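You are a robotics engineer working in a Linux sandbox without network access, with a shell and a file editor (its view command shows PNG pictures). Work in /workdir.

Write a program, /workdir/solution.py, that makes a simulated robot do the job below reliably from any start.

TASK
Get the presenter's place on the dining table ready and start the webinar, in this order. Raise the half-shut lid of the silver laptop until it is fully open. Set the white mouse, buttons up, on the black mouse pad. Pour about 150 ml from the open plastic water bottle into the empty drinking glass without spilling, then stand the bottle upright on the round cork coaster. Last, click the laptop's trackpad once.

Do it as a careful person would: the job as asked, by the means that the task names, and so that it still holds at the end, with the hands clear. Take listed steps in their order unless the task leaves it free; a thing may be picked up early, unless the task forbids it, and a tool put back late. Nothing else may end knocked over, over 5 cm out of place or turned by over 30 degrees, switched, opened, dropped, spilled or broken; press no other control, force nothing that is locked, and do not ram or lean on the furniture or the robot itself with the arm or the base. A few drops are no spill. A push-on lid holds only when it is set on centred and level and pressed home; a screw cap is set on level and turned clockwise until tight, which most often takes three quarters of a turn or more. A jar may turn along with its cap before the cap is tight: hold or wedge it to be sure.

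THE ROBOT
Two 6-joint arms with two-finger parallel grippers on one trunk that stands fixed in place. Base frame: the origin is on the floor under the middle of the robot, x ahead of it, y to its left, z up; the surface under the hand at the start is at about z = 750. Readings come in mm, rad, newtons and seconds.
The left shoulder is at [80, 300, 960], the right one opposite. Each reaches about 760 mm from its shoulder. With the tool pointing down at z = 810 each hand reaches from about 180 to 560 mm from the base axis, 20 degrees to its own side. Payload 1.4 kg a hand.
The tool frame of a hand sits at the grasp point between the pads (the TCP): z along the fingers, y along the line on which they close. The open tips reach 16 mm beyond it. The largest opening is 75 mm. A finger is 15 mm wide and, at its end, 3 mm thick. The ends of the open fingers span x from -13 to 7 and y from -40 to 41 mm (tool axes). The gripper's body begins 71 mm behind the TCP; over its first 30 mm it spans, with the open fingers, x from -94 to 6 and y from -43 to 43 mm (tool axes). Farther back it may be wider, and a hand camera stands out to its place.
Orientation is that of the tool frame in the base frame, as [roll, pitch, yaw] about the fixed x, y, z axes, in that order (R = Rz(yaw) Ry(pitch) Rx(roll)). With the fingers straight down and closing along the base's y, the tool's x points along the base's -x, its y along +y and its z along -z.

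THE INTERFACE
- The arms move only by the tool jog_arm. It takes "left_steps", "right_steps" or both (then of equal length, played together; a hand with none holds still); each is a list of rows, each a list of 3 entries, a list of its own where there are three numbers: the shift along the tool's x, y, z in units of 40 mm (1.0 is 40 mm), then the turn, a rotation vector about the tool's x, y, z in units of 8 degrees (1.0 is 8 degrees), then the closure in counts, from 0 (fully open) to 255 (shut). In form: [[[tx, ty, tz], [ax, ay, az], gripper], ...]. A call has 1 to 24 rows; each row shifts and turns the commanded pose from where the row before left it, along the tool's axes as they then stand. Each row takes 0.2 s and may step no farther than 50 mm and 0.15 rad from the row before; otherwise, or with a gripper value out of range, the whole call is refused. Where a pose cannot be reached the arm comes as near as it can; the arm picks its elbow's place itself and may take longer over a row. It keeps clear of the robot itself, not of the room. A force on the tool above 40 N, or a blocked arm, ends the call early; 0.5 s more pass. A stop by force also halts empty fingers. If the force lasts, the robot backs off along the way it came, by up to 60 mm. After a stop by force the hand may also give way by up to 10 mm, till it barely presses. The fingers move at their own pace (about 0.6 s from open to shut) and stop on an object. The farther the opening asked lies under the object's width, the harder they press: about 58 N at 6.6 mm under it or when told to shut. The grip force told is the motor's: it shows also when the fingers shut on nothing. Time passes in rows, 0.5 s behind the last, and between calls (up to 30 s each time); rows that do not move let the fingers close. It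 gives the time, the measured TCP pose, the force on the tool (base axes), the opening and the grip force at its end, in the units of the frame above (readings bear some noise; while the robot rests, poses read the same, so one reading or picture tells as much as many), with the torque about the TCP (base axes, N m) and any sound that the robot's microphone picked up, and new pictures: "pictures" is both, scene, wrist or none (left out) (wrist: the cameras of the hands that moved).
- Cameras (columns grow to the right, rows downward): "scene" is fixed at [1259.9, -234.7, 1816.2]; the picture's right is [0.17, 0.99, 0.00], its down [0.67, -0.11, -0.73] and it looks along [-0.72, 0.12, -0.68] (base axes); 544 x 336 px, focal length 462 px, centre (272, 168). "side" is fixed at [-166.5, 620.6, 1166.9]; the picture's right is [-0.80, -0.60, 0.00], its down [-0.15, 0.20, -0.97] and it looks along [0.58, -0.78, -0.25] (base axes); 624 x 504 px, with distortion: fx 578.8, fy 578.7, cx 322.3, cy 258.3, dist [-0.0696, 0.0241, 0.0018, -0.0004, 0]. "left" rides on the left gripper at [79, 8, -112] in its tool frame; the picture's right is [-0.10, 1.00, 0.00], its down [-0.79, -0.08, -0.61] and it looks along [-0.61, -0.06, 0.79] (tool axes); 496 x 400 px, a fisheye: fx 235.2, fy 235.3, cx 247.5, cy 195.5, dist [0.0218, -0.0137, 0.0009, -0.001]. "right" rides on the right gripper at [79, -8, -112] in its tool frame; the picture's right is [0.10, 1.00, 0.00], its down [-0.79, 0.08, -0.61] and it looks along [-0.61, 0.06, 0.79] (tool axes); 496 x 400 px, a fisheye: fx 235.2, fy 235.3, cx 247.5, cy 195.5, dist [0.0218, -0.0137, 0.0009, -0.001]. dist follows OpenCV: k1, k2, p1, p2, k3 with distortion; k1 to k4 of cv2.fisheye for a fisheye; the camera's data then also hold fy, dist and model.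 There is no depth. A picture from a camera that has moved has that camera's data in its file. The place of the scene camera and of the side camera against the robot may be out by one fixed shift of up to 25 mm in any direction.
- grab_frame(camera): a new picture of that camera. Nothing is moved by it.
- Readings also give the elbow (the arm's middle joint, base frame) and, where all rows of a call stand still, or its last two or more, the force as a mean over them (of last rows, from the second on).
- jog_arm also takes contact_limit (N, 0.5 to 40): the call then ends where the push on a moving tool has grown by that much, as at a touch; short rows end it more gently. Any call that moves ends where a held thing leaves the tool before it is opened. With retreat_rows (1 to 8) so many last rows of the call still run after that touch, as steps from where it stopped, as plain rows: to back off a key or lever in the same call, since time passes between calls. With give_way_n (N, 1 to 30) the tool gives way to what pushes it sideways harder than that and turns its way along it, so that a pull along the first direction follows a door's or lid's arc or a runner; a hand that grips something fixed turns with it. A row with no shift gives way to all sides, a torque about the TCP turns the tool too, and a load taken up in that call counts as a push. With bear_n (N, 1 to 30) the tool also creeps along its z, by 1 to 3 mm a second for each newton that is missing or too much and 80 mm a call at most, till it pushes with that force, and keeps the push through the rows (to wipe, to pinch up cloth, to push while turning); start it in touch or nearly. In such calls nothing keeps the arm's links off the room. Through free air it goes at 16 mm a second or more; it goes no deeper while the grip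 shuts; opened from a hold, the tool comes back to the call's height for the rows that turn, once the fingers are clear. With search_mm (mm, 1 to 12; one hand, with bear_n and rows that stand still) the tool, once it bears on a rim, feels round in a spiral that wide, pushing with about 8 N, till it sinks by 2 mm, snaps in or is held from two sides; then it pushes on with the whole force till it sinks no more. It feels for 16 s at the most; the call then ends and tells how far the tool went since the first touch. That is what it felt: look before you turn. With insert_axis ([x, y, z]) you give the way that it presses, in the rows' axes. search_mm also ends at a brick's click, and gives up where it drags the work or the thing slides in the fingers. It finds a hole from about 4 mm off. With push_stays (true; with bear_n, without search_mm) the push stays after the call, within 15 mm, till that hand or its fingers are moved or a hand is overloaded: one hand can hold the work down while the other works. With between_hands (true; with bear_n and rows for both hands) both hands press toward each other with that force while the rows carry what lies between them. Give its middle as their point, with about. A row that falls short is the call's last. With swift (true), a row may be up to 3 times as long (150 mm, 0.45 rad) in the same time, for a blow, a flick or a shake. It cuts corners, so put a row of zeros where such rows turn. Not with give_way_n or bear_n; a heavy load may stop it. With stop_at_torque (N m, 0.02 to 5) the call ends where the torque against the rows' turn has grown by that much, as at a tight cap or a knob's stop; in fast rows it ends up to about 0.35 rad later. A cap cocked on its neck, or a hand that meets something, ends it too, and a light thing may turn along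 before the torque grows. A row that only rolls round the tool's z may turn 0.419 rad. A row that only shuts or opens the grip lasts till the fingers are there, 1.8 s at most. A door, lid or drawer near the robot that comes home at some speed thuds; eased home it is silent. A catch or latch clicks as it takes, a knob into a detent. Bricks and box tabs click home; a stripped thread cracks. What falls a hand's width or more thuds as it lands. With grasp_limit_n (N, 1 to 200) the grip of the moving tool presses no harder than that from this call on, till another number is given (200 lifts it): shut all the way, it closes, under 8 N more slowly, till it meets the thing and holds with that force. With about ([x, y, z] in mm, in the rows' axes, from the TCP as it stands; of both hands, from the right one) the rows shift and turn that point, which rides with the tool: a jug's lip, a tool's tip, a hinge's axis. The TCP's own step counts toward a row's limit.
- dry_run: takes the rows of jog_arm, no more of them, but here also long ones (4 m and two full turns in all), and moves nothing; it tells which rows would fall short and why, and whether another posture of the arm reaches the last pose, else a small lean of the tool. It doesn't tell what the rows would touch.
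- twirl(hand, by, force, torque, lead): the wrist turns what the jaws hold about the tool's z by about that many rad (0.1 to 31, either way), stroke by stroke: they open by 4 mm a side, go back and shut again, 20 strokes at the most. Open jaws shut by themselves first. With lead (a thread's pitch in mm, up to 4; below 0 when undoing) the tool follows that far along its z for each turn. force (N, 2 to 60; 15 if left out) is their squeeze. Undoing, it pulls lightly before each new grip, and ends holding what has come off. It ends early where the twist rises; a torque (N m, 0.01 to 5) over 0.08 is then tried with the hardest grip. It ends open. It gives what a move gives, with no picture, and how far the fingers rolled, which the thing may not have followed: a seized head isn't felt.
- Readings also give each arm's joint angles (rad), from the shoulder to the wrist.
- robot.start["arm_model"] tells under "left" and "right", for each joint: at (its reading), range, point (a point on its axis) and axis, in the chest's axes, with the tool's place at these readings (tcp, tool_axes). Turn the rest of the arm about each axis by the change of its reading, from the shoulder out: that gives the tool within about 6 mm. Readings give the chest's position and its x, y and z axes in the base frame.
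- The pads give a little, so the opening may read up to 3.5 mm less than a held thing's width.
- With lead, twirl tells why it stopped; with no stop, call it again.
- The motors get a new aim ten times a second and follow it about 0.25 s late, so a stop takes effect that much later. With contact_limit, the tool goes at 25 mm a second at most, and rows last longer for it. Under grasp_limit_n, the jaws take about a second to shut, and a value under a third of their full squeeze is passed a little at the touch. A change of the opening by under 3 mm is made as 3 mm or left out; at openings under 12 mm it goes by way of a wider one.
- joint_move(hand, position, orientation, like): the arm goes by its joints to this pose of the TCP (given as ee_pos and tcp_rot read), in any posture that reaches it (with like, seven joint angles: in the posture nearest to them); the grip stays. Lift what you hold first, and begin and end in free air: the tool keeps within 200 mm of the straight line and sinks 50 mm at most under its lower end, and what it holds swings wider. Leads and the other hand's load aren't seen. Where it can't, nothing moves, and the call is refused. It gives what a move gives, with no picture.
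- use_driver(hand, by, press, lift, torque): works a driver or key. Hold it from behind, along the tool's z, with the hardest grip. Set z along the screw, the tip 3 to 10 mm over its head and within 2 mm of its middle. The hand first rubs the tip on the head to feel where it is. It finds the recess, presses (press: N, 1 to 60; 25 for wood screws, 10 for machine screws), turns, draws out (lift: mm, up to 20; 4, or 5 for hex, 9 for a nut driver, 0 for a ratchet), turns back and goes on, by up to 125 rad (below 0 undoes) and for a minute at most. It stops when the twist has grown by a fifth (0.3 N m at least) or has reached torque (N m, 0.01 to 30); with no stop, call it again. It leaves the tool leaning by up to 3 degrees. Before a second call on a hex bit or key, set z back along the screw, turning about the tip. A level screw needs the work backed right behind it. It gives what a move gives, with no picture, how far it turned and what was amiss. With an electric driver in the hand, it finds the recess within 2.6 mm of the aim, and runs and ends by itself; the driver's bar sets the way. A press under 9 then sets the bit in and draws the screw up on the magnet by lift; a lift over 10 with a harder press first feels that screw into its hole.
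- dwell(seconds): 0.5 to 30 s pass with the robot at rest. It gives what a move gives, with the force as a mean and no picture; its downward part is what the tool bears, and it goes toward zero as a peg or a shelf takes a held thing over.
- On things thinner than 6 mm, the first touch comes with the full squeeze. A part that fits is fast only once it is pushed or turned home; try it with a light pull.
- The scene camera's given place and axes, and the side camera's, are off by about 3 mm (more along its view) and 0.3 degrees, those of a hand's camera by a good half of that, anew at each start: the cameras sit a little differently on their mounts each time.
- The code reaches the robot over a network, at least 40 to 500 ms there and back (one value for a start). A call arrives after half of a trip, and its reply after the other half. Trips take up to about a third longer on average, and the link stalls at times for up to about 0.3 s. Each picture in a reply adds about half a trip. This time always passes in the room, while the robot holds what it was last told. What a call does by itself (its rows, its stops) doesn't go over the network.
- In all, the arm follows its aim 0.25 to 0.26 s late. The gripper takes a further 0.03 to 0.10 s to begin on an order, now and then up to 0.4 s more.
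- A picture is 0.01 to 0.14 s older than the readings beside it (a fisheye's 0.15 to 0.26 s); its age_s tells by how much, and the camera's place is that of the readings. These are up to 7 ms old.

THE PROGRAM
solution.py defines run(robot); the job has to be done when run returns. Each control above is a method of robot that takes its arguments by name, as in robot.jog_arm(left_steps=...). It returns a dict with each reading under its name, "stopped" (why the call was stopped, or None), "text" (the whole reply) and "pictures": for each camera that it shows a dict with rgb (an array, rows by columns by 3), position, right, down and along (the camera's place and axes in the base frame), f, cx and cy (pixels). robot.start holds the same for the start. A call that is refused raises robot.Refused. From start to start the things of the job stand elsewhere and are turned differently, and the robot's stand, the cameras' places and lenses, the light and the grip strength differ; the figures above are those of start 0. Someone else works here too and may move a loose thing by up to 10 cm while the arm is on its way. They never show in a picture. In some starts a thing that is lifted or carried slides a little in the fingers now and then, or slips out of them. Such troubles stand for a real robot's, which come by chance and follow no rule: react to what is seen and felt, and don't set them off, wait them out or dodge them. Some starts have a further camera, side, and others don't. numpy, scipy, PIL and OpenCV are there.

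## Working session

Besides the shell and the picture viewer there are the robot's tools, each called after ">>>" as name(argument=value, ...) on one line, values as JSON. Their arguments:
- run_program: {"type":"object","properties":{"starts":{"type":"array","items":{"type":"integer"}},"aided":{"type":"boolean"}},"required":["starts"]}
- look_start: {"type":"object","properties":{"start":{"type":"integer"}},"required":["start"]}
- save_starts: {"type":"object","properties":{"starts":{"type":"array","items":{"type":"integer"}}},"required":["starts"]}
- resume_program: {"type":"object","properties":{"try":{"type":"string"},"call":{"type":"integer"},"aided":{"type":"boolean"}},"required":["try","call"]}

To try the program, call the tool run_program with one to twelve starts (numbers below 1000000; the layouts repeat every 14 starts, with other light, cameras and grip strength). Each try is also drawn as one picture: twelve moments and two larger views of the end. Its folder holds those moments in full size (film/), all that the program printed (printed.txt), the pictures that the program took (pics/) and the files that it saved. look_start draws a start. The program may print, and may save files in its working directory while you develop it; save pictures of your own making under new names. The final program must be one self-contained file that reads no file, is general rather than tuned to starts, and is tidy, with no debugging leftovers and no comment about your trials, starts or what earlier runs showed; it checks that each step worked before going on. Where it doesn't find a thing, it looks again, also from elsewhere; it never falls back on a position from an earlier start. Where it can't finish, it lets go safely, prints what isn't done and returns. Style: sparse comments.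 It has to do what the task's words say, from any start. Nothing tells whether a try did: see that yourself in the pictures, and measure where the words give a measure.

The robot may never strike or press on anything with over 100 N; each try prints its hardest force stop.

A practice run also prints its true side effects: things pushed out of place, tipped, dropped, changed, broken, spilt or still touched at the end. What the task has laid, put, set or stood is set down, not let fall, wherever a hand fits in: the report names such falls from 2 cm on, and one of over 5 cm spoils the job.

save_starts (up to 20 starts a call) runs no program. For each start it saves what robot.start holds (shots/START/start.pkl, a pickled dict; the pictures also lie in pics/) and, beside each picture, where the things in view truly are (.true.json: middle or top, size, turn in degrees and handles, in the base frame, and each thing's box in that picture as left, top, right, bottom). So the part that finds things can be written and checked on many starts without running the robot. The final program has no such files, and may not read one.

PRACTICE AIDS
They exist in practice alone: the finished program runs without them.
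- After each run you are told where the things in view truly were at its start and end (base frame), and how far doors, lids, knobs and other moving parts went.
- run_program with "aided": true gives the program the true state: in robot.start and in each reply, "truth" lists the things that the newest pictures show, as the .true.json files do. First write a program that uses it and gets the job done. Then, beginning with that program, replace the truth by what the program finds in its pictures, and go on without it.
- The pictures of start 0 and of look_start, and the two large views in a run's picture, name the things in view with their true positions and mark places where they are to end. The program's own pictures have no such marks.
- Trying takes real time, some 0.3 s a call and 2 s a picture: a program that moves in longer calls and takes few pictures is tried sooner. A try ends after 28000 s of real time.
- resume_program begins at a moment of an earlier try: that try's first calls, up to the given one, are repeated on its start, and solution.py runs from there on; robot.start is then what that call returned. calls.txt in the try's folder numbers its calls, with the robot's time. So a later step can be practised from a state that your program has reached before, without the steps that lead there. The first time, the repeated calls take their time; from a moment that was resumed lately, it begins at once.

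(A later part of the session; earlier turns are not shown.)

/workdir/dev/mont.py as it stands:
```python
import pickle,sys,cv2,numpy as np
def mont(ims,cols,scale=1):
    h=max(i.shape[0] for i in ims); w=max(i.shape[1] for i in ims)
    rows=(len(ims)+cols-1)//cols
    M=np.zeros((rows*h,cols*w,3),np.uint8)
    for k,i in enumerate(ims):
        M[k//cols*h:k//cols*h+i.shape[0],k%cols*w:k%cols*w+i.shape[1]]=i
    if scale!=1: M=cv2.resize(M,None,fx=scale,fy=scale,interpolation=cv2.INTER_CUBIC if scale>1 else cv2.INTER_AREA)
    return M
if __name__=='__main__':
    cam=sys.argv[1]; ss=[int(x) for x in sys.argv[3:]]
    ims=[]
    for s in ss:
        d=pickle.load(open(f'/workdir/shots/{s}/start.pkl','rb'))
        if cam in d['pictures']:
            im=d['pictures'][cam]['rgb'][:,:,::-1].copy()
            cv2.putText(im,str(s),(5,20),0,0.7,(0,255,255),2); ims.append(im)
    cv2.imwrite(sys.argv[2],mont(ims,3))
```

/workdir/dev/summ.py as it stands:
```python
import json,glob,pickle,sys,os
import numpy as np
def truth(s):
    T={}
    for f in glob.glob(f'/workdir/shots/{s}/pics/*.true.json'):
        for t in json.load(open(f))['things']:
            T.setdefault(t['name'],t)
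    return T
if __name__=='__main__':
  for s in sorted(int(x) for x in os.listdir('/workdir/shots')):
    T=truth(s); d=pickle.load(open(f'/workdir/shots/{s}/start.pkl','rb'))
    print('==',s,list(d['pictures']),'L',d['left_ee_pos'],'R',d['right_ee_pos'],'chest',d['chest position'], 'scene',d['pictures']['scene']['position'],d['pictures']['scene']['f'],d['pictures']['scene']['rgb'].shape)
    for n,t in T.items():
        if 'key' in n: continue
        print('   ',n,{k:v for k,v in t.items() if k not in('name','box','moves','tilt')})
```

View /workdir/view/a.png

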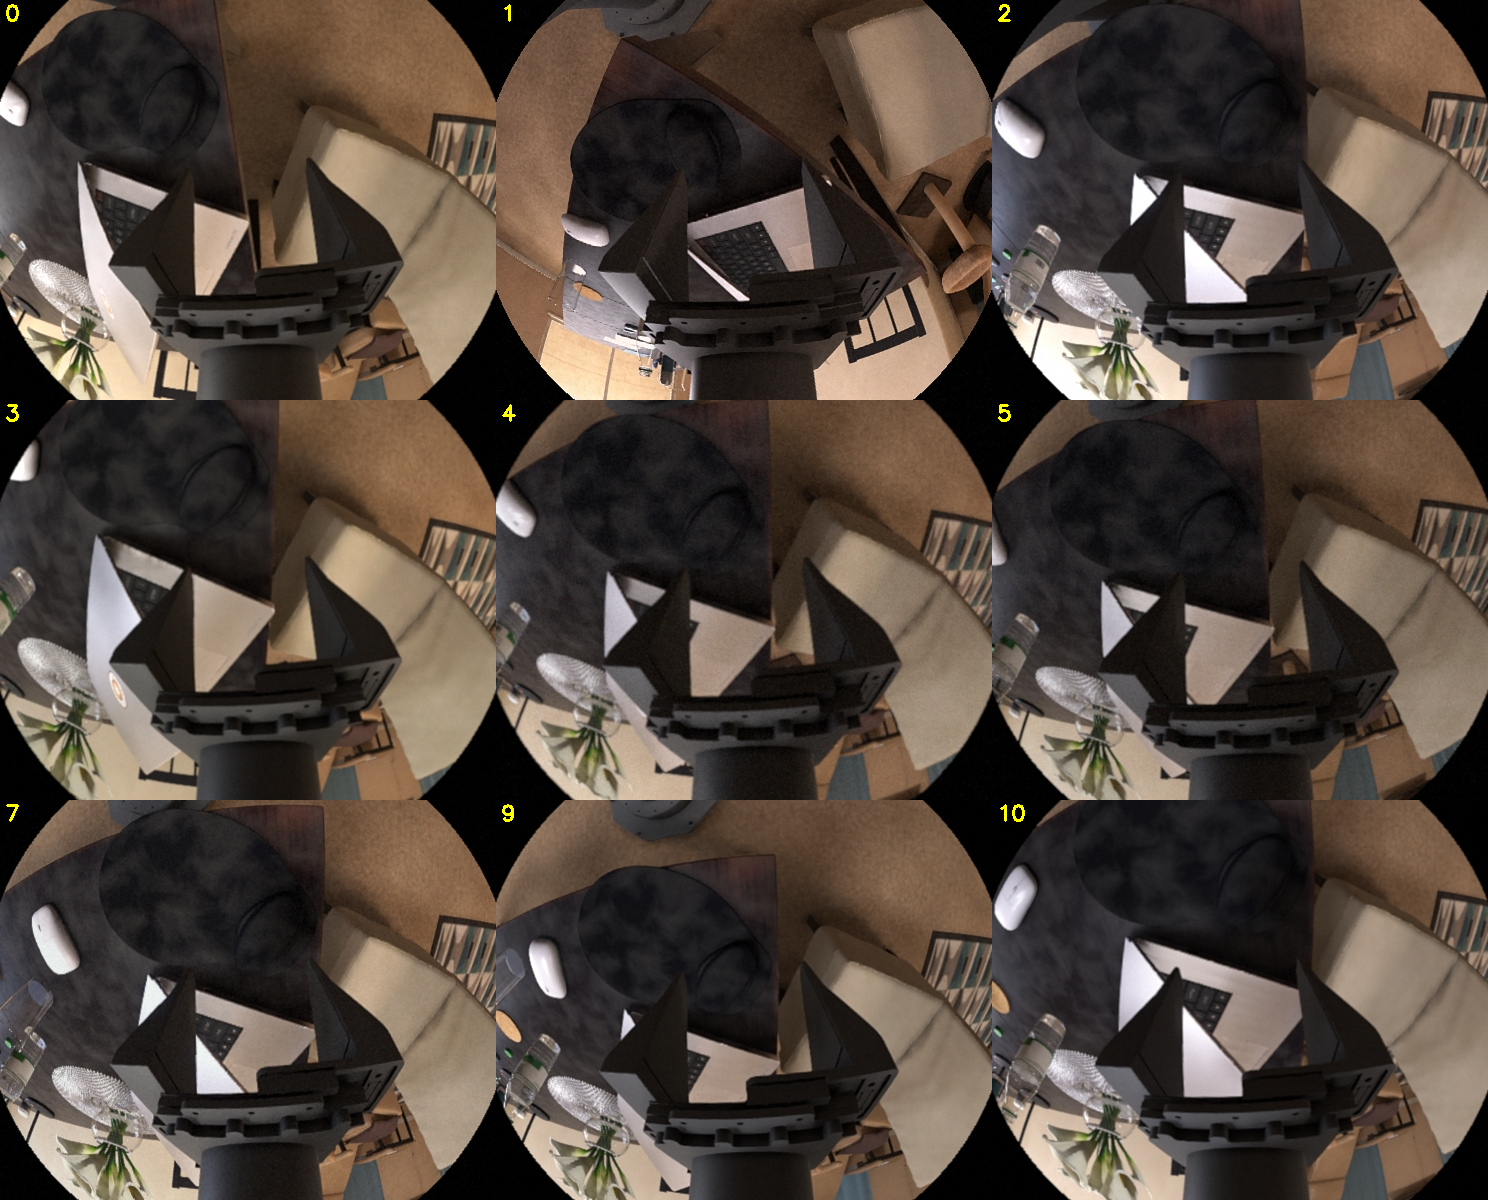

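View /workdir/view/b.png

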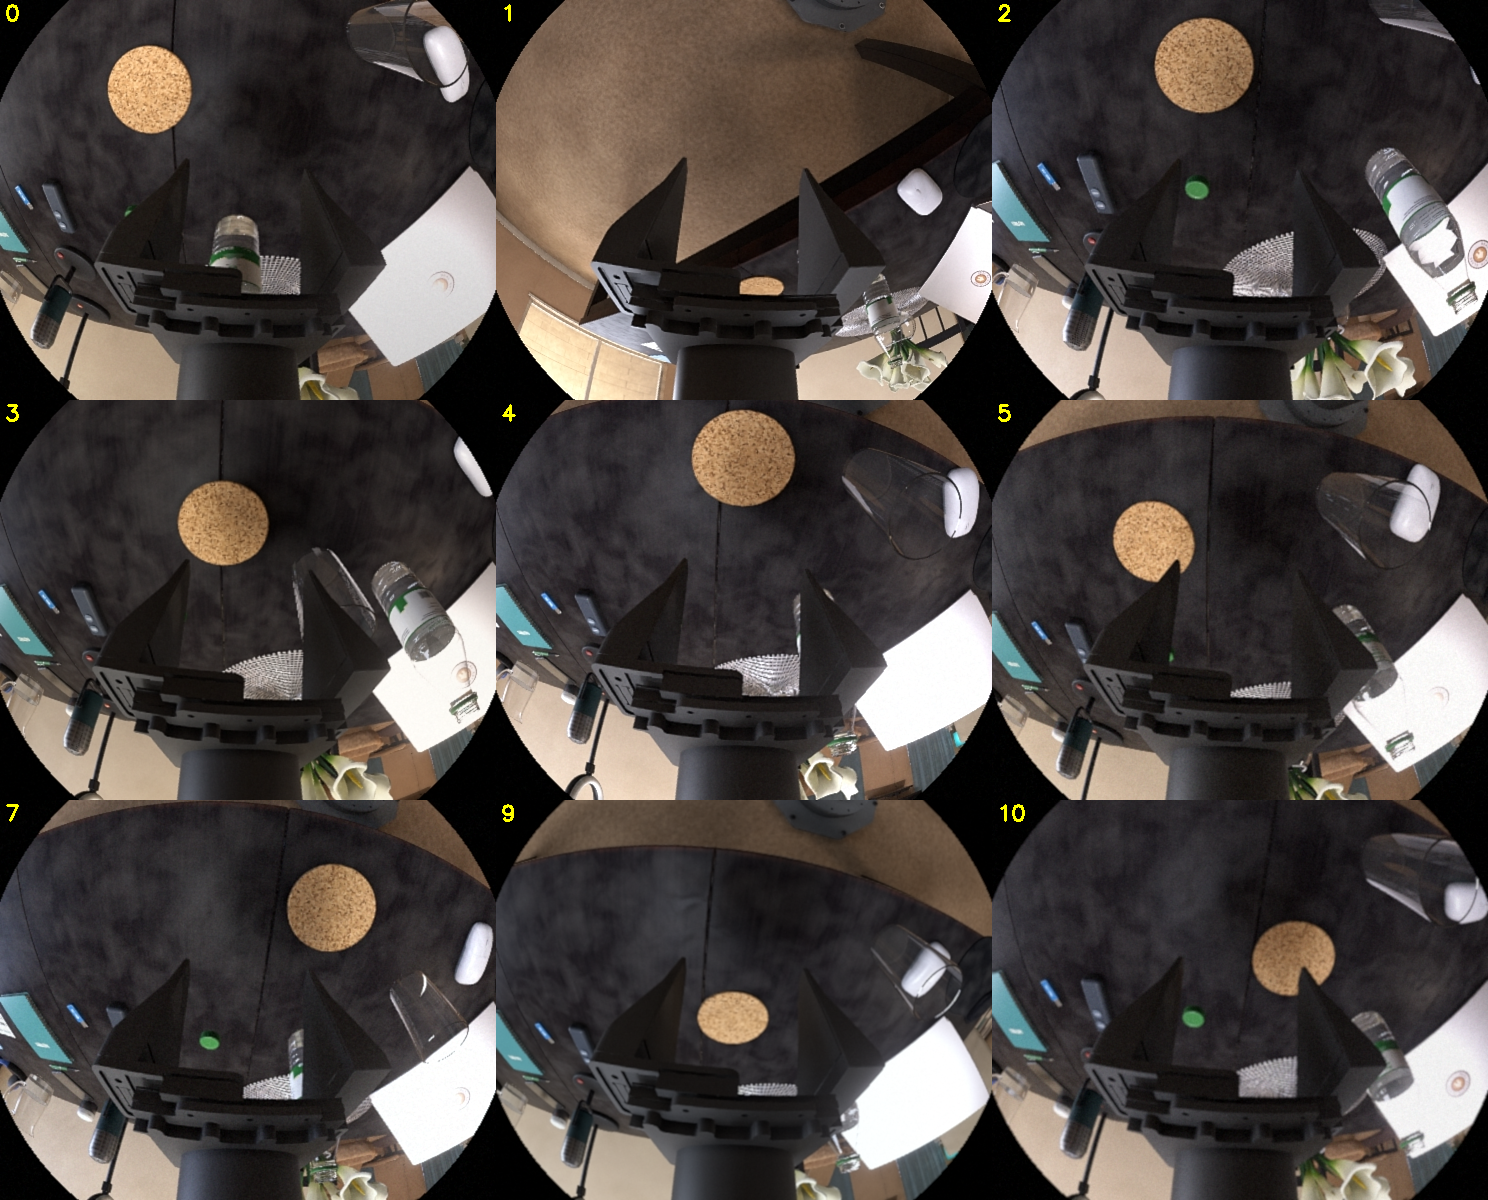

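```bash
cd /workdir; cat > dev/am.py <<'E'
import pickle,numpy as np
from scipy.spatial.transform import Rotation as Ro
np.set_printoptions(precision=3,suppress=True,linewidth=200)
for s in [0,1,2,3,4,14,15]:
    d=pickle.load(open(f'shots/{s}/start.pkl','rb'))
    for h in ['left','right']:
        m=d['arm_model'][h]
        q=np.array(m['at']);P=np.array(m['point']);A=np.array(m['axis'])
        tcp=np.array(m['tcp']);R=np.array(m['tool_axes']).T
        q0=np.array([0,0,0,np.pi/2,0,np.pi/2,0])
        for j in range(7):
            if j==2: continue
            a=A[j]/np.linalg.norm(A[j]);r=Ro.from_rotvec(a*(q0[j]-q[j])).as_matrix()
            P[j+1:]=(P[j+1:]-P[j])@r.T+P[j];A[j+1:]=A[j+1:]@r.T;tcp=r@(tcp-P[j])+P[j];R=r@R
        print(s,h,P[[1,3,4,5,6]].ravel().round(1),tcp.round(1),R.ravel().round(3))
    p=d['pictures']
    print({c:(p[c]['rgb'].shape,p[c]['f'],p[c]['cx'],p[c]['cy'],p[c].get('dist')) for c in p})
    for h in ['left','right']:
        R=Ro.from_euler('xyz',d[h+'_tcp_rot']).as_matrix()
        print('  cam',R.T@(p[h]['position']-d[h+'_ee_pos']),R.T@p[h]['right'],R.T@p[h]['along'])
E
python3 dev/am.py
```

```text
0 left [ 80.  299.9   0.   80.1 299.9 264.  325.  299.9 324.1 399.1 299.9 363.5 434.3 300.  324. ] [565.3 300.  280.1] [ 0.  0.  1. -0.  1. -0. -1.  0.  0.]
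0 right [  80.  -300.     0.    80.  -300.   264.   325.  -300.   324.   399.  -300.   363.5  434.3 -300.   324. ] [ 565.4 -300.   279.9] [ 0.  0.  1.  0.  1.  0. -1.  0. -0.]
{'scene': ((336, 544, 3), 461.6, 272.0, 168.0, None), 'right': ((400, 496, 3), 235.2, 247.5, 195.5, array([ 0.022, -0.014,  0.001, -0.001])), 'left': ((400, 496, 3), 235.2, 247.5, 195.5, array([ 0.022, -0.014,  0.001, -0.001])), 'side': ((504, 624, 3), 578.8, 322.3, 258.3, array([-0.07 ,  0.024,  0.002, -0.   ,  0.   ]))}
  cam [  78.428    8.614 -112.297] [-0.097  0.995 -0.001] [-0.61  -0.058  0.79 ]
  cam [  78.57    -9.345 -112.261] [ 0.098  0.995 -0.   ] [-0.609  0.061  0.791]
1 left [ 80.  300.    0.   80.  300.  264.  325.  299.9 324.  399.1 299.9 363.5 434.3 300.  324. ] [565.3 300.  280. ] [-0.  0.  1.  0.  1. -0. -1.  0. -0.]
1 right [  80.  -300.     0.    80.  -300.   264.   325.  -300.   324.1  399.1 -299.9  363.5  434.3 -300.   324. ] [ 565.4 -300.   280. ] [ 0. -0.  1. -0.  1.  0. -1.  0.  0.]
{'scene': ((336, 544, 3), 337.3, 272.0, 168.0, None), 'right': ((400, 496, 3), 235.2, 247.5, 195.5, array([ 0.022, -0.014,  0.001, -0.001])), 'left': ((400, 496, 3), 235.2, 247.5, 195.5, array([ 0.022, -0.014,  0.001, -0.001])), 'side': ((504, 624, 3), 638.9, 322.3, 258.3, array([-0.07 ,  0.024,  0.002, -0.   ,  0.   ]))}
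  cam [  79.175    8.638 -112.431] [-0.098  0.995 -0.001] [-0.608 -0.059  0.792]
  cam [  78.238   -8.852 -112.087] [ 0.098  0.995 -0.   ] [-0.608  0.06   0.792]
2 left [ 80.  300.    0.   80.  300.  264.  325.  300.  324.  399.  300.1 363.5 434.2 300.  323.9] [565.3 300.  279.9] [ 0. -0.  1.  0.  1.  0. -1.  0.  0.]
2 right [  80.  -300.     0.    80.  -300.   264.   325.  -300.   324.   399.  -300.   363.6  434.3 -300.   324. ] [ 565.3 -299.9  280. ] [-0. -0.  1. -0.  1.  0. -1. -0.  0.]
{'scene': ((336, 544, 3), 461.6, 272.0, 168.0, None), 'right': ((400, 496, 3), 235.2, 247.5, 195.5, array([ 0.022, -0.014,  0.001, -0.001])), 'left': ((400, 496, 3), 235.2, 247.5, 195.5, array([ 0.022, -0.014,  0.001, -0.001])), 'side': ((504, 624, 3), 486.6, 322.3, 258.3, array([-0.07 ,  0.024,  0.002, -0.   ,  0.   ]))}
  cam [  78.042    7.808 -112.256] [-0.095  0.995  0.   ] [-0.608 -0.059  0.792]
  cam [  79.823   -8.553 -112.104] [ 0.099  0.995 -0.   ] [-0.608  0.061  0.792]
3 left [ 80.  300.    0.   80.  300.  263.9 325.  299.9 324.  399.  300.  363.5 434.3 300.1 324. ] [565.3 300.  280. ] [ 0. -0.  1.  0.  1.  0. -1.  0.  0.]
3 right [  80.  -300.     0.    80.  -300.   264.   325.  -299.9  324.   398.9 -300.   363.5  434.3 -300.   323.9] [ 565.3 -299.9  280. ] [ 0. -0.  1.  0.  1.  0. -1.  0.  0.]
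{'scene': ((336, 544, 3), 330.6, 272.0, 168.0, None), 'right': ((400, 496, 3), 235.2, 247.5, 195.5, array([ 0.022, -0.014,  0.001, -0.001])), 'left': ((400, 496, 3), 235.2, 247.5, 195.5, array([ 0.022, -0.014,  0.001, -0.001])), 'side': ((504, 624, 3), 638.9, 322.3, 258.3, array([-0.07 ,  0.024,  0.002, -0.   ,  0.   ]))}
  cam [  79.221    7.788 -112.328] [-0.097  0.995 -0.001] [-0.609 -0.059  0.791]
  cam [  78.305   -7.803 -112.062] [ 0.097  0.995 -0.   ] [-0.61  0.06  0.79]
4 left [ 80.  300.    0.   80.  299.9 264.  325.  300.  324.  399.1 300.  363.5 434.3 300.  324. ] [565.3 300.  280. ] [-0.  0.  1.  0.  1. -0. -1.  0. -0.]
4 right [  80.  -300.     0.    80.  -300.   264.   325.  -300.   324.   399.  -300.   363.5  434.3 -300.   324. ] [ 565.3 -300.   280. ] [ 0.  0.  1. -0.  1. -0. -1. -0.  0.]
{'scene': ((336, 544, 3), 332.6, 272.0, 168.0, None), 'right': ((400, 496, 3), 235.2, 247.5, 195.5, array([ 0.022, -0.014,  0.001, -0.001])), 'left': ((400, 496, 3), 235.2, 247.5, 195.5, array([ 0.022, -0.014,  0.001, -0.001])), 'side': ((504, 624, 3), 638.9, 322.3, 258.3, array([-0.07 ,  0.024,  0.002, -0.   ,  0.   ]))}
  cam [  78.94     6.652 -112.15 ] [-0.1    0.995  0.   ] [-0.609 -0.061  0.791]
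  cam [  79.452   -6.132 -111.973] [0.095 0.995 0.001] [-0.609  0.058  0.791]
14 left [ 80.  300.    0.   79.9 300.  264.  325.1 299.9 324.  399.  300.  363.4 434.3 300.  324. ] [565.3 300.  279.9] [-0. -0.  1. -0.  1.  0. -1.  0.  0.]
14 right [  80.  -300.     0.    80.  -299.9  263.9  325.1 -300.   324.   399.1 -300.   363.4  434.4 -300.   324. ] [ 565.4 -300.1  279.9] [ 0.  0.  1. -0.  1. -0. -1. -0.  0.]
{'scene': ((336, 544, 3), 461.6, 272.0, 168.0, None), 'right': ((400, 496, 3), 235.2, 247.5, 195.5, array([ 0.022, -0.014,  0.001, -0.001])), 'left': ((400, 496, 3), 235.2, 247.5, 195.5, array([ 0.022, -0.014,  0.001, -0.001])), 'side': ((504, 624, 3), 556.5, 322.3, 258.3, array([-0.07 ,  0.024,  0.002, -0.   ,  0.   ]))}
  cam [  79.869    7.73  -112.513] [-0.097  0.995 -0.001] [-0.609 -0.059  0.791]
  cam [  77.613   -7.573 -112.005] [ 0.097  0.995 -0.001] [-0.61  0.06  0.79]
15 left [ 80.  300.    0.   80.  300.  264.  325.  300.  324.  399.1 300.  363.5 434.3 300.  324. ] [565.3 300.  280. ] [-0. -0.  1. -0.  1.  0. -1. -0. -0.]
15 right [  80.  -299.9    0.    80.  -299.9  264.   325.  -299.9  324.   399.  -300.   363.5  434.3 -299.9  324. ] [ 565.3 -300.   280. ] [-0. -0.  1. -0.  1.  0. -1. -0. -0.]
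{'scene': ((336, 544, 3), 449.8, 272.0, 168.0, None), 'right': ((400, 496, 3), 235.2, 247.5, 195.5, array([ 0.022, -0.014,  0.001, -0.001])), 'left': ((400, 496, 3), 235.2, 247.5, 195.5, array([ 0.022, -0.014,  0.001, -0.001])), 'side': ((504, 624, 3), 484.6, 322.3, 258.3, array([-0.07 ,  0.024,  0.002, -0.   ,  0.   ]))}
  cam [  78.232    8.487 -112.449] [-0.096  0.995  0.001] [-0.609 -0.06   0.791]
  cam [  79.272   -8.459 -112.158] [0.097 0.995 0.001] [-0.61   0.059  0.79 ]
```

```bash
cd /workdir; python3 dev/mont.py side view/a.png 1 2 3 4 5 6
```

```text
(no output)
```

View /workdir/view/a.png

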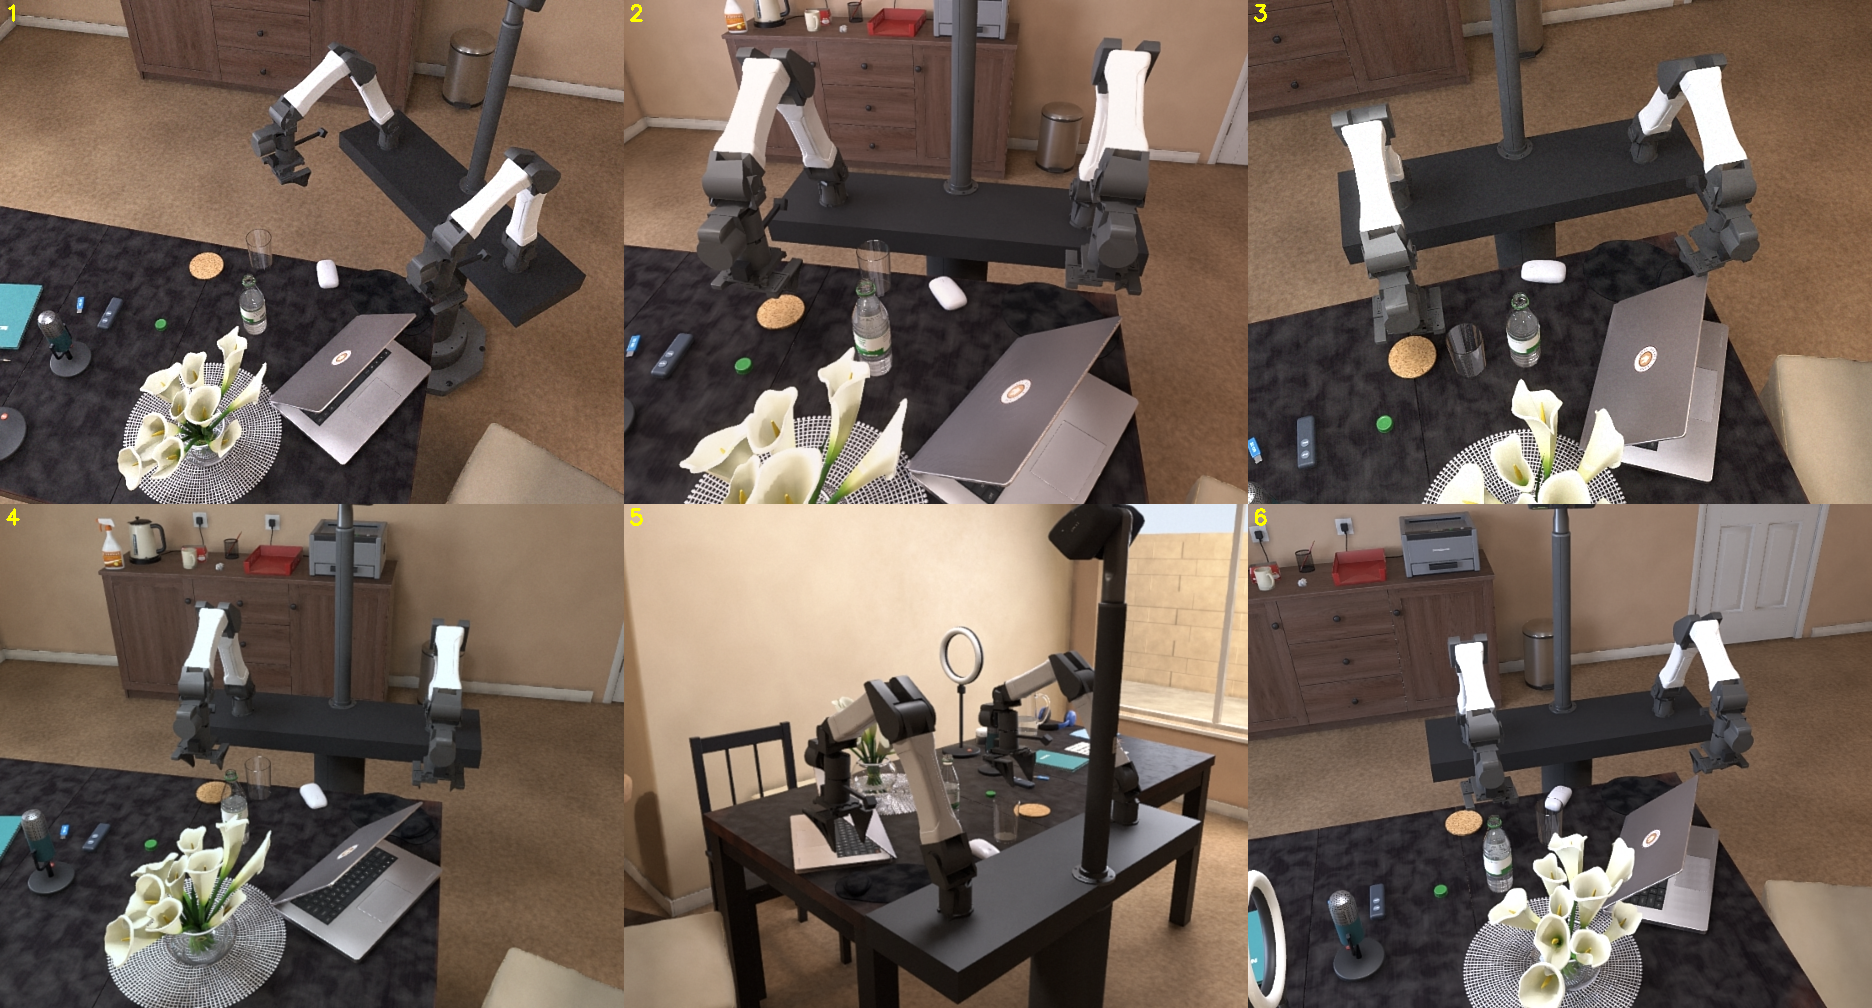

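```bash
mkdir -p /workdir/src /workdir/exp; cd /workdir; cat > src/kin.py <<'E'
import numpy as np
from scipy.spatial.transform import Rotation

SIDE = {"left": -1.0, "right": 1.0}
R_ZERO = np.array([[0.0, 0, 1], [0, 1, 0], [-1, 0, 0]])
WRIST_TO_TCP = np.array([44.0, 0.0, 166.3])
UPPER, FORE, FORE_UP, WRIST = 264.0, 245.0, 60.0, 74.0
Q_LO = np.array([-2.5, -1.535, 0.035, -1.535, -1.535, -2.059])
Q_HI = np.array([2.5, 2.059, 3.054, 1.535, 1.535, 2.059])
UP = np.array([0.0, 0.0, 1.0])


def unit(v):
    v = np.asarray(v, float)
    return v / np.maximum(np.linalg.norm(v, axis=-1, keepdims=True), 1e-9)


def rot(axis, angle):
    a = np.asarray(angle, float)
    i, j = (axis + 1) % 3, (axis + 2) % 3
    m = np.zeros(a.shape + (3, 3))
    m[..., axis, axis] = 1
    m[..., i, i] = m[..., j, j] = np.cos(a)
    m[..., j, i] = np.sin(a)
    m[..., i, j] = -np.sin(a)
    return m


def expm(v):
    return Rotation.from_rotvec(v).as_matrix()


def logm(m):
    return Rotation.from_matrix(m).as_rotvec()


def arm_base(hand):
    return np.array([60.0, -300.0 * SIDE[hand], 960.0])


def from_reading(hand, j):
    s = SIDE[hand]
    return np.array([s * j[0], j[1], j[3], j[4], -s * (j[5] - np.pi / 2), s * j[6]])


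def to_reading(hand, q):
    s = SIDE[hand]
    return [s * q[0], q[1], 0.0, q[2], q[3], np.pi / 2 - s * q[4], s * q[5]]


def chain(hand, q):
    """Shoulder, elbow, wrist pitch joint, wrist centre, TCP and the tool's axes."""
    q = np.asarray(q, float)
    yaw = rot(2, q[..., 0])
    r2 = yaw @ rot(1, q[..., 1])
    r3 = r2 @ rot(1, q[..., 2] - np.pi / 2)
    r4 = r3 @ rot(1, q[..., 3])
    R = r4 @ rot(2, q[..., 4]) @ rot(0, q[..., 5]) @ R_ZERO
    shoulder = arm_base(hand) + 20 * yaw[..., 0]
    elbow = shoulder + UPPER * r2[..., 2]
    pitch = elbow + FORE * r3[..., 0] + FORE_UP * r3[..., 2]
    wrist = pitch + WRIST * r4[..., 0]
    return shoulder, elbow, pitch, wrist, wrist + R @ WRIST_TO_TCP, R


def fk(hand, q):
    return chain(hand, q)[4:]


def ik(hand, p, R):
    """Joint angles, and the least distance to a joint limit (below 0: out of reach)."""
    w = p - R @ WRIST_TO_TCP - arm_base(hand)
    a = np.arctan2(w[..., 1], w[..., 0])
    m = rot(2, -a) @ R @ R_ZERO.T
    b = np.arcsin(np.clip(m[..., 1, 0], -1, 1))
    th = np.arctan2(-m[..., 2, 0], m[..., 0, 0])
    c = np.arctan2(-m[..., 1, 2], m[..., 1, 1])
    x = np.hypot(w[..., 0], w[..., 1]) - 20 - WRIST * np.cos(th)
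    z = w[..., 2] + WRIST * np.sin(th)
    fore, d = np.hypot(FORE, FORE_UP), np.maximum(np.hypot(x, z), 1e-6)
    inner = np.arccos(np.clip((UPPER ** 2 + fore ** 2 - d ** 2) / (2 * UPPER * fore), -1, 1))
    lift = np.arccos(np.clip((UPPER ** 2 + d ** 2 - fore ** 2) / (2 * UPPER * d), -1, 1))
    q2 = np.arctan2(x, z) - lift
    q3 = np.pi - inner + np.arctan2(FORE_UP, FORE)
    q = np.stack([a, q2, q3, th - q2 - q3 + np.pi / 2, b, c], -1)
    margin = np.minimum(q - Q_LO, Q_HI - q).min(-1)
    return q, np.minimum(margin, (UPPER + fore - 4 - d) / 60)


def tool_axes(yaw, pitch, roll=0.0):
    """Fingers heading along yaw, pitch below the level, then rolled about themselves."""
    return rot(2, yaw) @ rot(1, pitch) @ rot(0, roll) @ R_ZERO
E
cat > dev/t_kin.py <<'E'
import sys,pickle; sys.path.insert(0,'src')
from kin import *
d=pickle.load(open('shots/0/start.pkl','rb'))
for h in SIDE:
    q=from_reading(h,d[h+'_joint angles']); p,R=fk(h,q); print(q,p,d[h+'_ee_pos'],logm(R.T@Rotation.from_euler('xyz',d[h+'_tcp_rot']).as_matrix()),ik(h,p,R))
q=np.random.uniform(Q_LO*0.5,Q_HI*0.5,(5,6))+[0,0,.5,0,0,0];print(q-ik('left',*fk('left',q))[0])
E
python3 dev/t_kin.py
cat > exp/e1.py <<'E'
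import pickle, time, os, sys
def run(robot):
    print(os.getcwd(), os.listdir('.'), os.path.exists('/workdir/src'), sys.version, os.cpu_count())
    log=[('start',None,robot.start)]
    def pose(r,h): return np.array(r[h+'_ee_pos']),Rotation.from_euler('xyz',r[h+'_tcp_rot']).as_matrix()
    def call(name,**k):
        r=getattr(robot,name)(**k); log.append((name,k,r)); return r
    r=robot.start
    print(r.keys())
    r=call('jog_arm',left_steps=[[[0,0,0],[0,0,0],0]]); print(r['text'])
    for i in range(3):
        r=call('jog_arm',left_steps=[[[0,0,0],[0,0,0],0]]); print(r['left_ee_pos'],r['time_s'])
    for i in range(4):
        r=call('jog_arm',left_steps=[[[0,0,-1],[0,0,0],0]],right_steps=[[[0,0,-1],[0,0,0],0]]); print(r['left_ee_pos'],r['right_ee_pos'],r['left_contact_force'],r['time_s'])
    for i in range(6):
        r=call('jog_arm',left_steps=[[[0,0,-.05],[0,0,0],0]]); print(r['left_ee_pos'],r['left_contact_force'],r['time_s'])
    for i in range(6):
        r=call('jog_arm',left_steps=[[[0,0,.05],[0,0,0],0]]); print(r['left_ee_pos'],r['left_contact_force'],r['time_s'])
    r=call('dwell',seconds=1); print(r['text'])
    r=call('grab_frame',camera='left'); print(r['text'], r.keys())
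    r=call('dry_run',left_steps=[[[0,0,-10],[0,0,0],0]]); print(r['text'], r.keys())
    p=np.array([400,250,1100.]);R=tool_axes(0,1.3)
    r=call('joint_move',hand='left',position=list(p),orientation=list(Rotation.from_matrix(R).as_euler('xyz'))); print(r['text'])
    r=call('jog_arm',left_steps=[[[0,0,0],[0,0,0],255]]*3,pictures='both'); print(r['text']); print(r['pictures'].keys())
    pickle.dump(log,open('log.pkl','wb'))
E
cat src/kin.py exp/e1.py > solution.py
```

```text
[0.003      0.463      1.63       1.042      0.00720367 0.003     ] [397.76565477 302.34326286 885.42505621] [397.7, 302.3, 885.7] [ 0.00064157 -0.00043998  0.00158963] (array([0.003     , 0.463     , 1.63      , 1.042     , 0.00720367,
       0.003     ]), np.float64(0.4930000000000003))
[ 0.005       0.468       1.627       1.038      -0.00520367 -0.003     ] [ 399.29183554 -299.30090412  884.26146544] [398.9, -299.3, 884.2] [ 0.00035802 -0.0004262  -0.00059026] (array([ 0.005     ,  0.468     ,  1.627     ,  1.038     , -0.00520367,
       -0.003     ]), np.float64(0.49700000000000055))
[[ 0.00000000e+00  0.00000000e+00  4.44089210e-16 -6.66133815e-16
   1.11022302e-16 -1.66533454e-16]
 [ 2.22044605e-16 -1.11022302e-16 -3.33066907e-16  4.99600361e-16
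  -2.22044605e-16 -1.11022302e-16]
 [ 0.00000000e+00  1.11022302e-16  6.66133815e-16 -6.66133815e-16
   0.00000000e+00  0.00000000e+00]
 [ 1.11022302e-16  3.33066907e-16 -7.77156117e-16  4.44089210e-16
  -5.55111512e-17  0.00000000e+00]
 [-1.11022302e-16  0.00000000e+00  4.44089210e-16 -7.77156117e-16
   1.11022302e-16  0.00000000e+00]]
```

>>> run_program(starts=[0], aided=true)

```text
start 0: the program crashed; ended at 17 s after 24 calls; force stops 0; side effects: none; picture: runs/002_start0/film.png
truly, at the start (base frame, mm): laptop lid middle [596.0, 61.0, 847.0], turned to 44.8 degrees (shut 0.0, open 105.0); computer mouse middle [275.0, -55.0, 764.0], turned -47.0 degrees; mouse pad middle [324.0, 152.0, 762.0], turned 0.0 degrees; water bottle middle [566.0, -298.0, 856.0], turned -83.0 degrees; drinking glass middle [282.0, -175.0, 805.0], turned 102.0 degrees; cork coaster middle [371.0, -409.0, 753.0], turned -109.0 degrees; trackpad middle [651.0, 159.0, 765.0], slid to -0.0 (shut 0.0, open 1.0); right arrow key middle [506.0, 165.0, 764.0], slid to -0.0 (shut 0.0, open 2.0); down arrow key middle [523.0, 155.0, 764.0], slid to -0.0 (shut 0.0, open 2.0); right shift key middle [507.0, 142.0, 764.0], slid to -0.0 (shut 0.0, open 2.0); enter key middle [493.0, 128.0, 764.0], slid to -0.0 (shut 0.0, open 2.0); backslash key middle [478.0, 115.0, 764.0], slid to -0.0 (shut 0.0, open 2.0); up arrow key middle [539.0, 146.0, 764.0], slid to -0.0 (shut 0.0, open 2.0); lid middle [550.0, -450.0, 756.0], turned 0.0 degrees; right bracket key middle [495.0, 105.0, 764.0], slid to -0.0 (shut 0.0, open 2.0); delete key middle [473.0, 95.0, 764.0], slid to -0.0 (shut 0.0, open 2.0)
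truly, at the end (base frame, mm): laptop lid middle [596.0, 61.0, 847.0], turned to 44.8 degrees (shut 0.0, open 105.0); computer mouse middle [275.0, -55.0, 764.0], turned -47.0 degrees; mouse pad middle [324.0, 152.0, 762.0], turned 0.0 degrees; water bottle middle [566.0, -298.0, 856.0], turned -83.0 degrees; drinking glass middle [282.0, -175.0, 805.0], turned 102.0 degrees; cork coaster middle [371.0, -409.0, 753.0], turned -109.0 degrees; trackpad middle [651.0, 159.0, 765.0], slid to -0.0 (shut 0.0, open 1.0); right arrow key middle [506.0, 165.0, 764.0], slid to -0.0 (shut 0.0, open 2.0); down arrow key middle [523.0, 155.0, 764.0], slid to -0.0 (shut 0.0, open 2.0); right shift key middle [507.0, 142.0, 764.0], slid to -0.0 (shut 0.0, open 2.0); enter key middle [493.0, 128.0, 764.0], slid to -0.0 (shut 0.0, open 2.0); backslash key middle [478.0, 115.0, 764.0], slid to -0.0 (shut 0.0, open 2.0); up arrow key middle [539.0, 146.0, 764.0], slid to -0.0 (shut 0.0, open 2.0); right bracket key middle [495.0, 105.0, 764.0], slid to -0.0 (shut 0.0, open 2.0); delete key middle [473.0, 95.0, 764.0], slid to -0.0 (shut 0.0, open 2.0); slash key middle [534.0, 127.0, 764.0], slid to -0.0 (shut 0.0, open 2.0)
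truly, parts that move: laptop lid turns from 0 (shut) to 105 (open) degrees: 44.8 at the start, 44.8 to 44.8 on the way, 44.8 at the end; trackpad slides from 0 (shut) to 1 (open) mm: -0 at the start, -0 to -0 on the way, -0 at the end; right arrow key slides from 0 (shut) to 2 (open) mm: -0 at the start, -0 to -0 on the way, -0 at the end; down arrow key slides from 0 (shut) to 2 (open) mm: -0 at the start, -0 to -0 on the way, -0 at the end; right shift key slides from 0 (shut) to 2 (open) mm: -0 at the start, -0 to -0 on the way, -0 at the end; enter key slides from 0 (shut) to 2 (open) mm: -0 at the start, -0 to -0 on the way, -0 at the end; backslash key slides from 0 (shut) to 2 (open) mm: -0 at the start, -0 to -0 on the way, -0 at the end; up arrow key slides from 0 (shut) to 2 (open) mm: -0 at the start, -0 to -0 on the way, -0 at the end
 [-7.8, -0.3, -4.7] 5.4
[414.0, 302.0, 1010.1] [400.8, -298.8, 1012.0] [-5.5, 0.2, -4.6] 6.2
[414.6, 301.7, 1010.8] [-4.3, 0.3, -4.6] 7.0
[414.6, 301.7, 1010.9] [-2.5, -0.1, -4.6] 7.7
[414.7, 301.7, 1010.9] [-3.4, -0.6, -4.1] 8.5
[415.5, 302.3, 1012.2] [4.7, 0.4, 0.2] 9.2
[415.5, 301.8, 1012.2] [-1.8, -0.6, -3.2] 10.0
[415.5, 301.9, 1012.2] [-1.0, 0.5, -3.8] 10.8
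[415.6, 301.8, 1012.3] [3.3, 0.0, 0.6] 11.5
[411.4, 301.6, 1008.8] [9.3, 0.4, 1.8] 12.3
[409.1, 301.8, 1006.2] [1.2, 0.0, -1.4] 13.0
[408.3, 301.4, 1005.6] [3.4, -1.3, 0.9] 13.8
[404.9, 301.7, 1002.9] [3.7, 0.4, 0.7] 14.6
[403.4, 301.7, 1001.1] [4.3, -0.5, 0.4] 15.3
time_s: 16.9
left_ee_pos: [403.3, 301.7, 1001.1]
left_tcp_rot: [3.133, 0.051, 3.14]
left_contact_force: [3.9, -0.3, 1.1]
left_mean force: [4.35, 0.08, 0.95]
left_wrist_torque: [-0.01, -0.23, -0.01]
left_finger_gap: 75.1
left_grasp_force: 0.0
left_joint angles: [0.0, 0.415, 0.0, 1.229, 1.447, 1.58, -0.002]
left_elbow: [187.1, 299.9, 1201.9]
right_ee_pos: [400.8, -298.7, 1012.0]
right_tcp_rot: [-3.137, 0.035, -3.131]
right_contact_force: [-1.0, 0.4, -0.9]
right_mean force: [-1.56, -0.29, -0.93]
right_wrist_torque: [0.01, -0.1, 0.01]
right_finger_gap: 75.1
right_grasp_force: 0.0
right_joint angles: [0.007, 0.429, 0.0, 1.168, 1.51, 1.576, -0.005]
right_elbow: [190.1, -299.1, 1199.9]
chest position: [-0.0, -0.3, 959.9]
chest axes: [[1.0, 0.0, 0.0], [0.0, 1.0, 0.0], [0.0, 0.0, 1.0]]
taken dict_keys(['stopped', 'text', 'taken', 'truth', 'pictures'])
left hand would fall short: row 1 (row 1: joint 4 at its end (1 is at the shoulder); short by 387.0 mm and 0.0 rad; no clear posture reaches the last pose from here) dict_keys(['stopped', 'text', 'left hand would fall short', 'truth', 'pictures'])
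Traceback (most recent call last):
  File "solution.py", line 115, in run
    r=call('joint_move',hand='left',position=list(p),orientation=list(Rotation.from_matrix(R).as_euler('xyz'))); print(r['text'])
  File "solution.py", line 99, in call
    r=getattr(robot,name)(**k); log.append((name,k,r)); return r
Refused: it found no way there; nothing moved
```

```bash
cd /workdir; ls runs/002_start0 runs/002_start0/*/; head -c 3500 runs/002_start0/printed.txt; cat runs/002_start0/calls.txt | head -30
```

```text
runs/002_start0:
calls.txt
film
film.png
pics
printed.txt
solution.py

runs/002_start0/film/:
00_0s.png
01_0s.png
02_5s.png
03_5s.png
04_5s.png
05_11s.png
06_11s.png
07_17s.png
08_17s.png
09_17s.png
10_17s.png
11_17s.png

runs/002_start0/pics/:
000_left.json
000_left.png
000_right.json
000_right.png
000_scene.json
000_scene.png
000_side.json
000_side.png
025_left.json
025_left.png
/workdir/runs/002_start0 ['.link', 'solution.py', 'printed.txt', 'pics'] True 3.13.15 (main, Aug  5 2026, 12:25:43) [GCC 15.3.0] 2
dict_keys(['stopped', 'text', 'time_s', 'left_ee_pos', 'left_tcp_rot', 'left_contact_force', 'left_wrist_torque', 'left_finger_gap', 'left_grasp_force', 'left_joint angles', 'left_elbow', 'right_ee_pos', 'right_tcp_rot', 'right_contact_force', 'right_wrist_torque', 'right_finger_gap', 'right_grasp_force', 'right_joint angles', 'right_elbow', 'chest position', 'chest axes', 'truth', 'pictures', 'arm_model'])
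time_s: 0.8
left_ee_pos: [397.7, 302.5, 885.7]
left_tcp_rot: [3.133, 0.007, -3.142]
left_contact_force: [0.3, 0.5, 0.0]
left_mean force: [-0.05, -0.17, 0.17]
left_wrist_torque: [-0.02, -0.02, -0.02]
left_finger_gap: 75.1
left_grasp_force: 0.1
left_joint angles: [-0.003, 0.463, 0.0, 1.63, 1.042, 1.58, -0.003]
left_elbow: [198.1, 300.2, 1195.9]
right_ee_pos: [399.0, -299.1, 884.2]
right_tcp_rot: [-3.136, 0.009, -3.133]
right_contact_force: [-0.5, -0.5, 0.6]
right_mean force: [-0.11, 0.09, -0.23]
right_wrist_torque: [0.0, -0.03, 0.01]
right_finger_gap: 75.1
right_grasp_force: 0.0
right_joint angles: [0.005, 0.468, 0.0, 1.627, 1.038, 1.576, -0.003]
right_elbow: [199.1, -299.0, 1196.0]
left joints allow a turn about the tool's z of: [2.094, -2.094]
chest position: [-0.0, -0.3, 959.9]
chest axes: [[1.0, 0.0, 0.0], [0.0, 1.0, 0.0], [0.0, 0.0, 1.0]]
[397.7, 302.5, 885.7] 1.5
[397.7, 302.5, 885.7] 2.3
[397.7, 302.5, 885.7] 3.0
[394.6, 302.1, 919.0] [397.1, -299.8, 918.9] [-3.2, -0.3, -3.5] 3.8
[395.8, 302.0, 960.5] [396.8, -298.8, 959.1] [-2.4, 0.7, -2.5] 4.7
[411.0, 302.3, 1005.5] [397.4, -298.9, 1005.4] [-7.8, -0.3, -4.7] 5.4
[414.0, 302.0, 1010.1] [400.8, -298.8, 1012.0] [-5.5, 0.2, -4.6] 6.2
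[414.6, 301.7, 1010.8] [-4.3, 0.3, -4.6] 7.0
[414.6, 301.7, 1010.9] [-2.5, -0.1, -4.6] 7.7
[414.7, 301.7, 1010.9] [-3.4, -0.6, -4.1] 8.5
[415.5, 302.3, 1012.2] [4.7, 0.4, 0.2] 9.2
[415.5, 301.8, 1012.2] [-1.8, -0.6, -3.2] 10.0
[415.5, 301.9, 1012.2] [-1.0, 0.5, -3.8] 10.8
[415.6, 301.8, 1012.3] [3.3, 0.0, 0.6] 11.5
[411.4, 301.6, 1008.8] [9.3, 0.4, 1.8] 12.3
[409.1, 301.8, 1006.2] [1.2, 0.0, -1.4] 13.0
[408.3, 301.4, 1005.6] [3.4, -1.3, 0.9] 13.8
[404.9, 301.7, 1002.9] [3.7, 0.4, 0.7] 14.6
[403.4, 301.7, 1001.1] [4.3, -0.5, 0.4] 15.3
time_s: 16.9
left_ee_pos: [403.3, 301.7, 1001.1]
left_tcp_rot: [3.133, 0.051, 3.14]
left_contact_force: [3.9, -0.3, 1.1]
left_mean force: [4.35, 0.08, 0.95]
left_wrist_torque: [-0.01, -0.23, -0.01]
left_finger_gap: 75.1
left_grasp_force: 0.0
left_joint angles: [0.0, 0.415, 0.0, 1.229, 1.447, 1.58, -0.002]
left_elbow: [187.1, 299.9, 1201.9]
right_ee_pos: [400.8, -298.7, 1012.0]
right_tcp_rot: [-3.137, 0.035, -3.131]
right_contact_force: [-1.0, 0.4, -0.9]
right_mean force: [-1.56, -0.29, -0.93]
right_wrist_torque: [0.01, -0.1, 0.01]
right_finger_gap: 75.1
right_grasp_force: 0.0
right_joint angles: [0.007, 0.429, 0.0, 1.168, 1.51, 1.576, -0.005]
right_elbow: [190.1, -299.1, 1199.9]
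chest position: [-0.0, -0.3, 959.9]
chest axes: [[1.0, 0.0, 0.0], [0.0, 1.0, 0.0], [0.0, 0.0, 1.0]]
taken dict_keys(['stopped', 'text', 'taken', 'truth', 'pictures'])
left hand would fall short: row 1 (row 1: joint 4 at its end (1 is at the shoulder); short by 387.0 mm and 0.0 rad; no clear posture reaches the last pose from here) dict_keys(['stopped', 'text', 'left hand would fall short', 'truth', 'pictures'])
Traceback (most recent call last):
2 1.5 s jog_arm
3 2.3 s jog_arm
4 3.0 s jog_arm
5 3.8 s jog_arm
6 4.7 s jog_arm
7 5.4 s jog_arm
8 6.2 s jog_arm
9 7.0 s jog_arm
10 7.7 s jog_arm
11 8.5 s jog_arm
12 9.2 s jog_arm
13 10.0 s jog_arm
14 10.8 s jog_arm
15 11.5 s jog_arm
16 12.3 s jog_arm
17 13.0 s jog_arm
18 13.8 s jog_arm
19 14.6 s jog_arm
20 15.3 s jog_arm
21 16.9 s dwell
22 16.9 s grab_frame
23 17.0 s dry_run
```

```bash
cd /workdir; cat > src/cam.py <<'E'
class View:
    """A picture with its camera; R holds the picture's right, down and along as columns."""

    def __init__(self, pic, hand=None, q=None):
        self.rgb = np.asarray(pic["rgb"])
        self.h, self.w = self.rgb.shape[:2]
        self.pos = np.array(pic["position"], float)
        u, _, vt = np.linalg.svd(np.array([pic["right"], pic["down"], pic["along"]], float).T)
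        self.R = u @ vt
        self.f = np.array([pic["f"], pic.get("fy", pic["f"])], float)
        self.c = np.array([pic["cx"], pic["cy"]], float)
        self.fisheye = pic.get("model") == "fisheye"
        self.k = np.zeros(5)
        if pic.get("dist") is not None:
            self.k[:len(pic["dist"])] = pic["dist"]
        self.hand, self.q = hand, q

    def _bend(self, t):
        k, s = self.k, t * t
        return t * (1 + s * (k[0] + s * (k[1] + s * (k[2] + s * k[3]))))

    def _distort(self, xy):
        k, x, y = self.k, xy[..., 0], xy[..., 1]
        s = np.minimum(x * x + y * y, 2.0)
        g = 1 + s * (k[0] + s * (k[1] + s * k[4]))
        return np.stack([x * g + 2 * k[2] * x * y + k[3] * (s + 2 * x * x),
                         y * g + k[2] * (s + 2 * y * y) + 2 * k[3] * x * y], -1)

    def pixels(self, d):
        if self.fisheye:
            r = np.maximum(np.hypot(d[..., 0], d[..., 1]), 1e-9)
            t = np.minimum(np.arctan2(r, d[..., 2]), 1.6)
            return d[..., :2] * (self._bend(t) / r)[..., None] * self.f + self.c
        return self._distort(d[..., :2] / np.maximum(d[..., 2:], 1e-3)) * self.f + self.c

    def project(self, p):
        return self.pixels((np.asarray(p, float) - self.pos) @ self.R)

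    def bearings(self, uv):
        xy = (np.asarray(uv, float) - self.c) / self.f
        if self.fisheye:
            r = np.maximum(np.linalg.norm(xy, axis=-1), 1e-9)
            t = r.copy()
            for _ in range(6):
                t = t + r - self._bend(t)
            return np.concatenate([xy * (np.sin(t) / r)[..., None], np.cos(t)[..., None]], -1)
        g = xy.copy()
        for _ in range(6):
            g = g + xy - self._distort(g)
        return unit(np.concatenate([g, np.ones_like(g[..., :1])], -1))

    def rays(self, uv):
        return self.bearings(uv) @ self.R.T

    def on_level(self, uv, z):
        d = self.rays(uv)
        return self.pos + d * ((z - self.pos[2]) / np.minimum(d[..., 2], -1e-6))[..., None]
E
cat > dev/lib.py <<'E'
import sys,pickle,json,glob,os,cv2,numpy as np
np.set_printoptions(precision=3,suppress=True,linewidth=200)
for f in ['kin','cam']:
    exec(open(f'/workdir/src/{f}.py').read())
sys.path.insert(0,'/workdir/dev')
from summ import truth
from mont import mont
def load(s): return pickle.load(open(f'/workdir/shots/{s}/start.pkl','rb'))
def draw(im,v,P,col=(0,255,0),sc=1,closed=False,dots=False):
    uv=(v.project(P)+0.5)*sc-0.5
    if dots:
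        for p in uv.reshape(-1,2): cv2.circle(im,tuple(int(x) for x in np.round(p)),1,col,-1)
    else: cv2.polylines(im,[np.round(uv*16).astype(np.int32)],closed,col,1,cv2.LINE_AA,4)
def circ(c,r,z,n=48):
    a=np.linspace(0,2*np.pi,n); return np.stack([c[0]+r*np.cos(a),c[1]+r*np.sin(a),np.full(n,z)],-1)
def draw_truth(im,v,T,sc=1):
    if 'cork coaster' in T: draw(im,v,circ(T['cork coaster']['centre'],50,756),sc=sc)
    if 'water bottle' in T:
        c=T['water bottle']['centre']
        for r,z in((32,755),(14,963)): draw(im,v,circ(c,r,z),sc=sc)
    if 'drinking glass' in T:
        c=T['drinking glass']['centre']
        for r,z in((28,750),(35.5,860)): draw(im,v,circ(c,r,z),sc=sc)
    if 'computer mouse' in T:
        t=T['computer mouse'];R=rot(2,np.radians(t['yaw']));draw(im,v,np.array([[-29,-51,0],[29,-51,0],[29,51,0],[-29,51,0]])@R.T+t['centre'],sc=sc,closed=True)
    if 'laptop lid' in T:
        t=T['laptop lid'];a=unit(t['axis']);n=np.cross(UP,a);an=np.radians(t['now']);e=n*np.cos(an)+UP*np.sin(an);p=np.array(t['pivot'])
        def rect(e,p):
            c=[p-176*a,p+176*a,p+176*a+243*e,p-176*a+243*e,p-176*a]
            return np.concatenate([np.linspace(c[i],c[i+1],20) for i in range(4)])
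        draw(im,v,rect(e,p),sc=sc);draw(im,v,rect(n,p+[0,0,3]),sc=sc)
E
cat > dev/ov.py <<'E'
exec(open('/workdir/dev/lib.py').read())
ims=[]
for s in [0,3,7]:
    d=load(s);T=truth(s)
    for c in ['left','right','scene']:
        v=View(d['pictures'][c]);im=v.rgb[:,:,::-1].copy();draw_truth(im,v,T);ims.append(im)
cv2.imwrite('view/a.png',mont(ims,3))
E
python3 dev/ov.py
```

```text
(no output)
```

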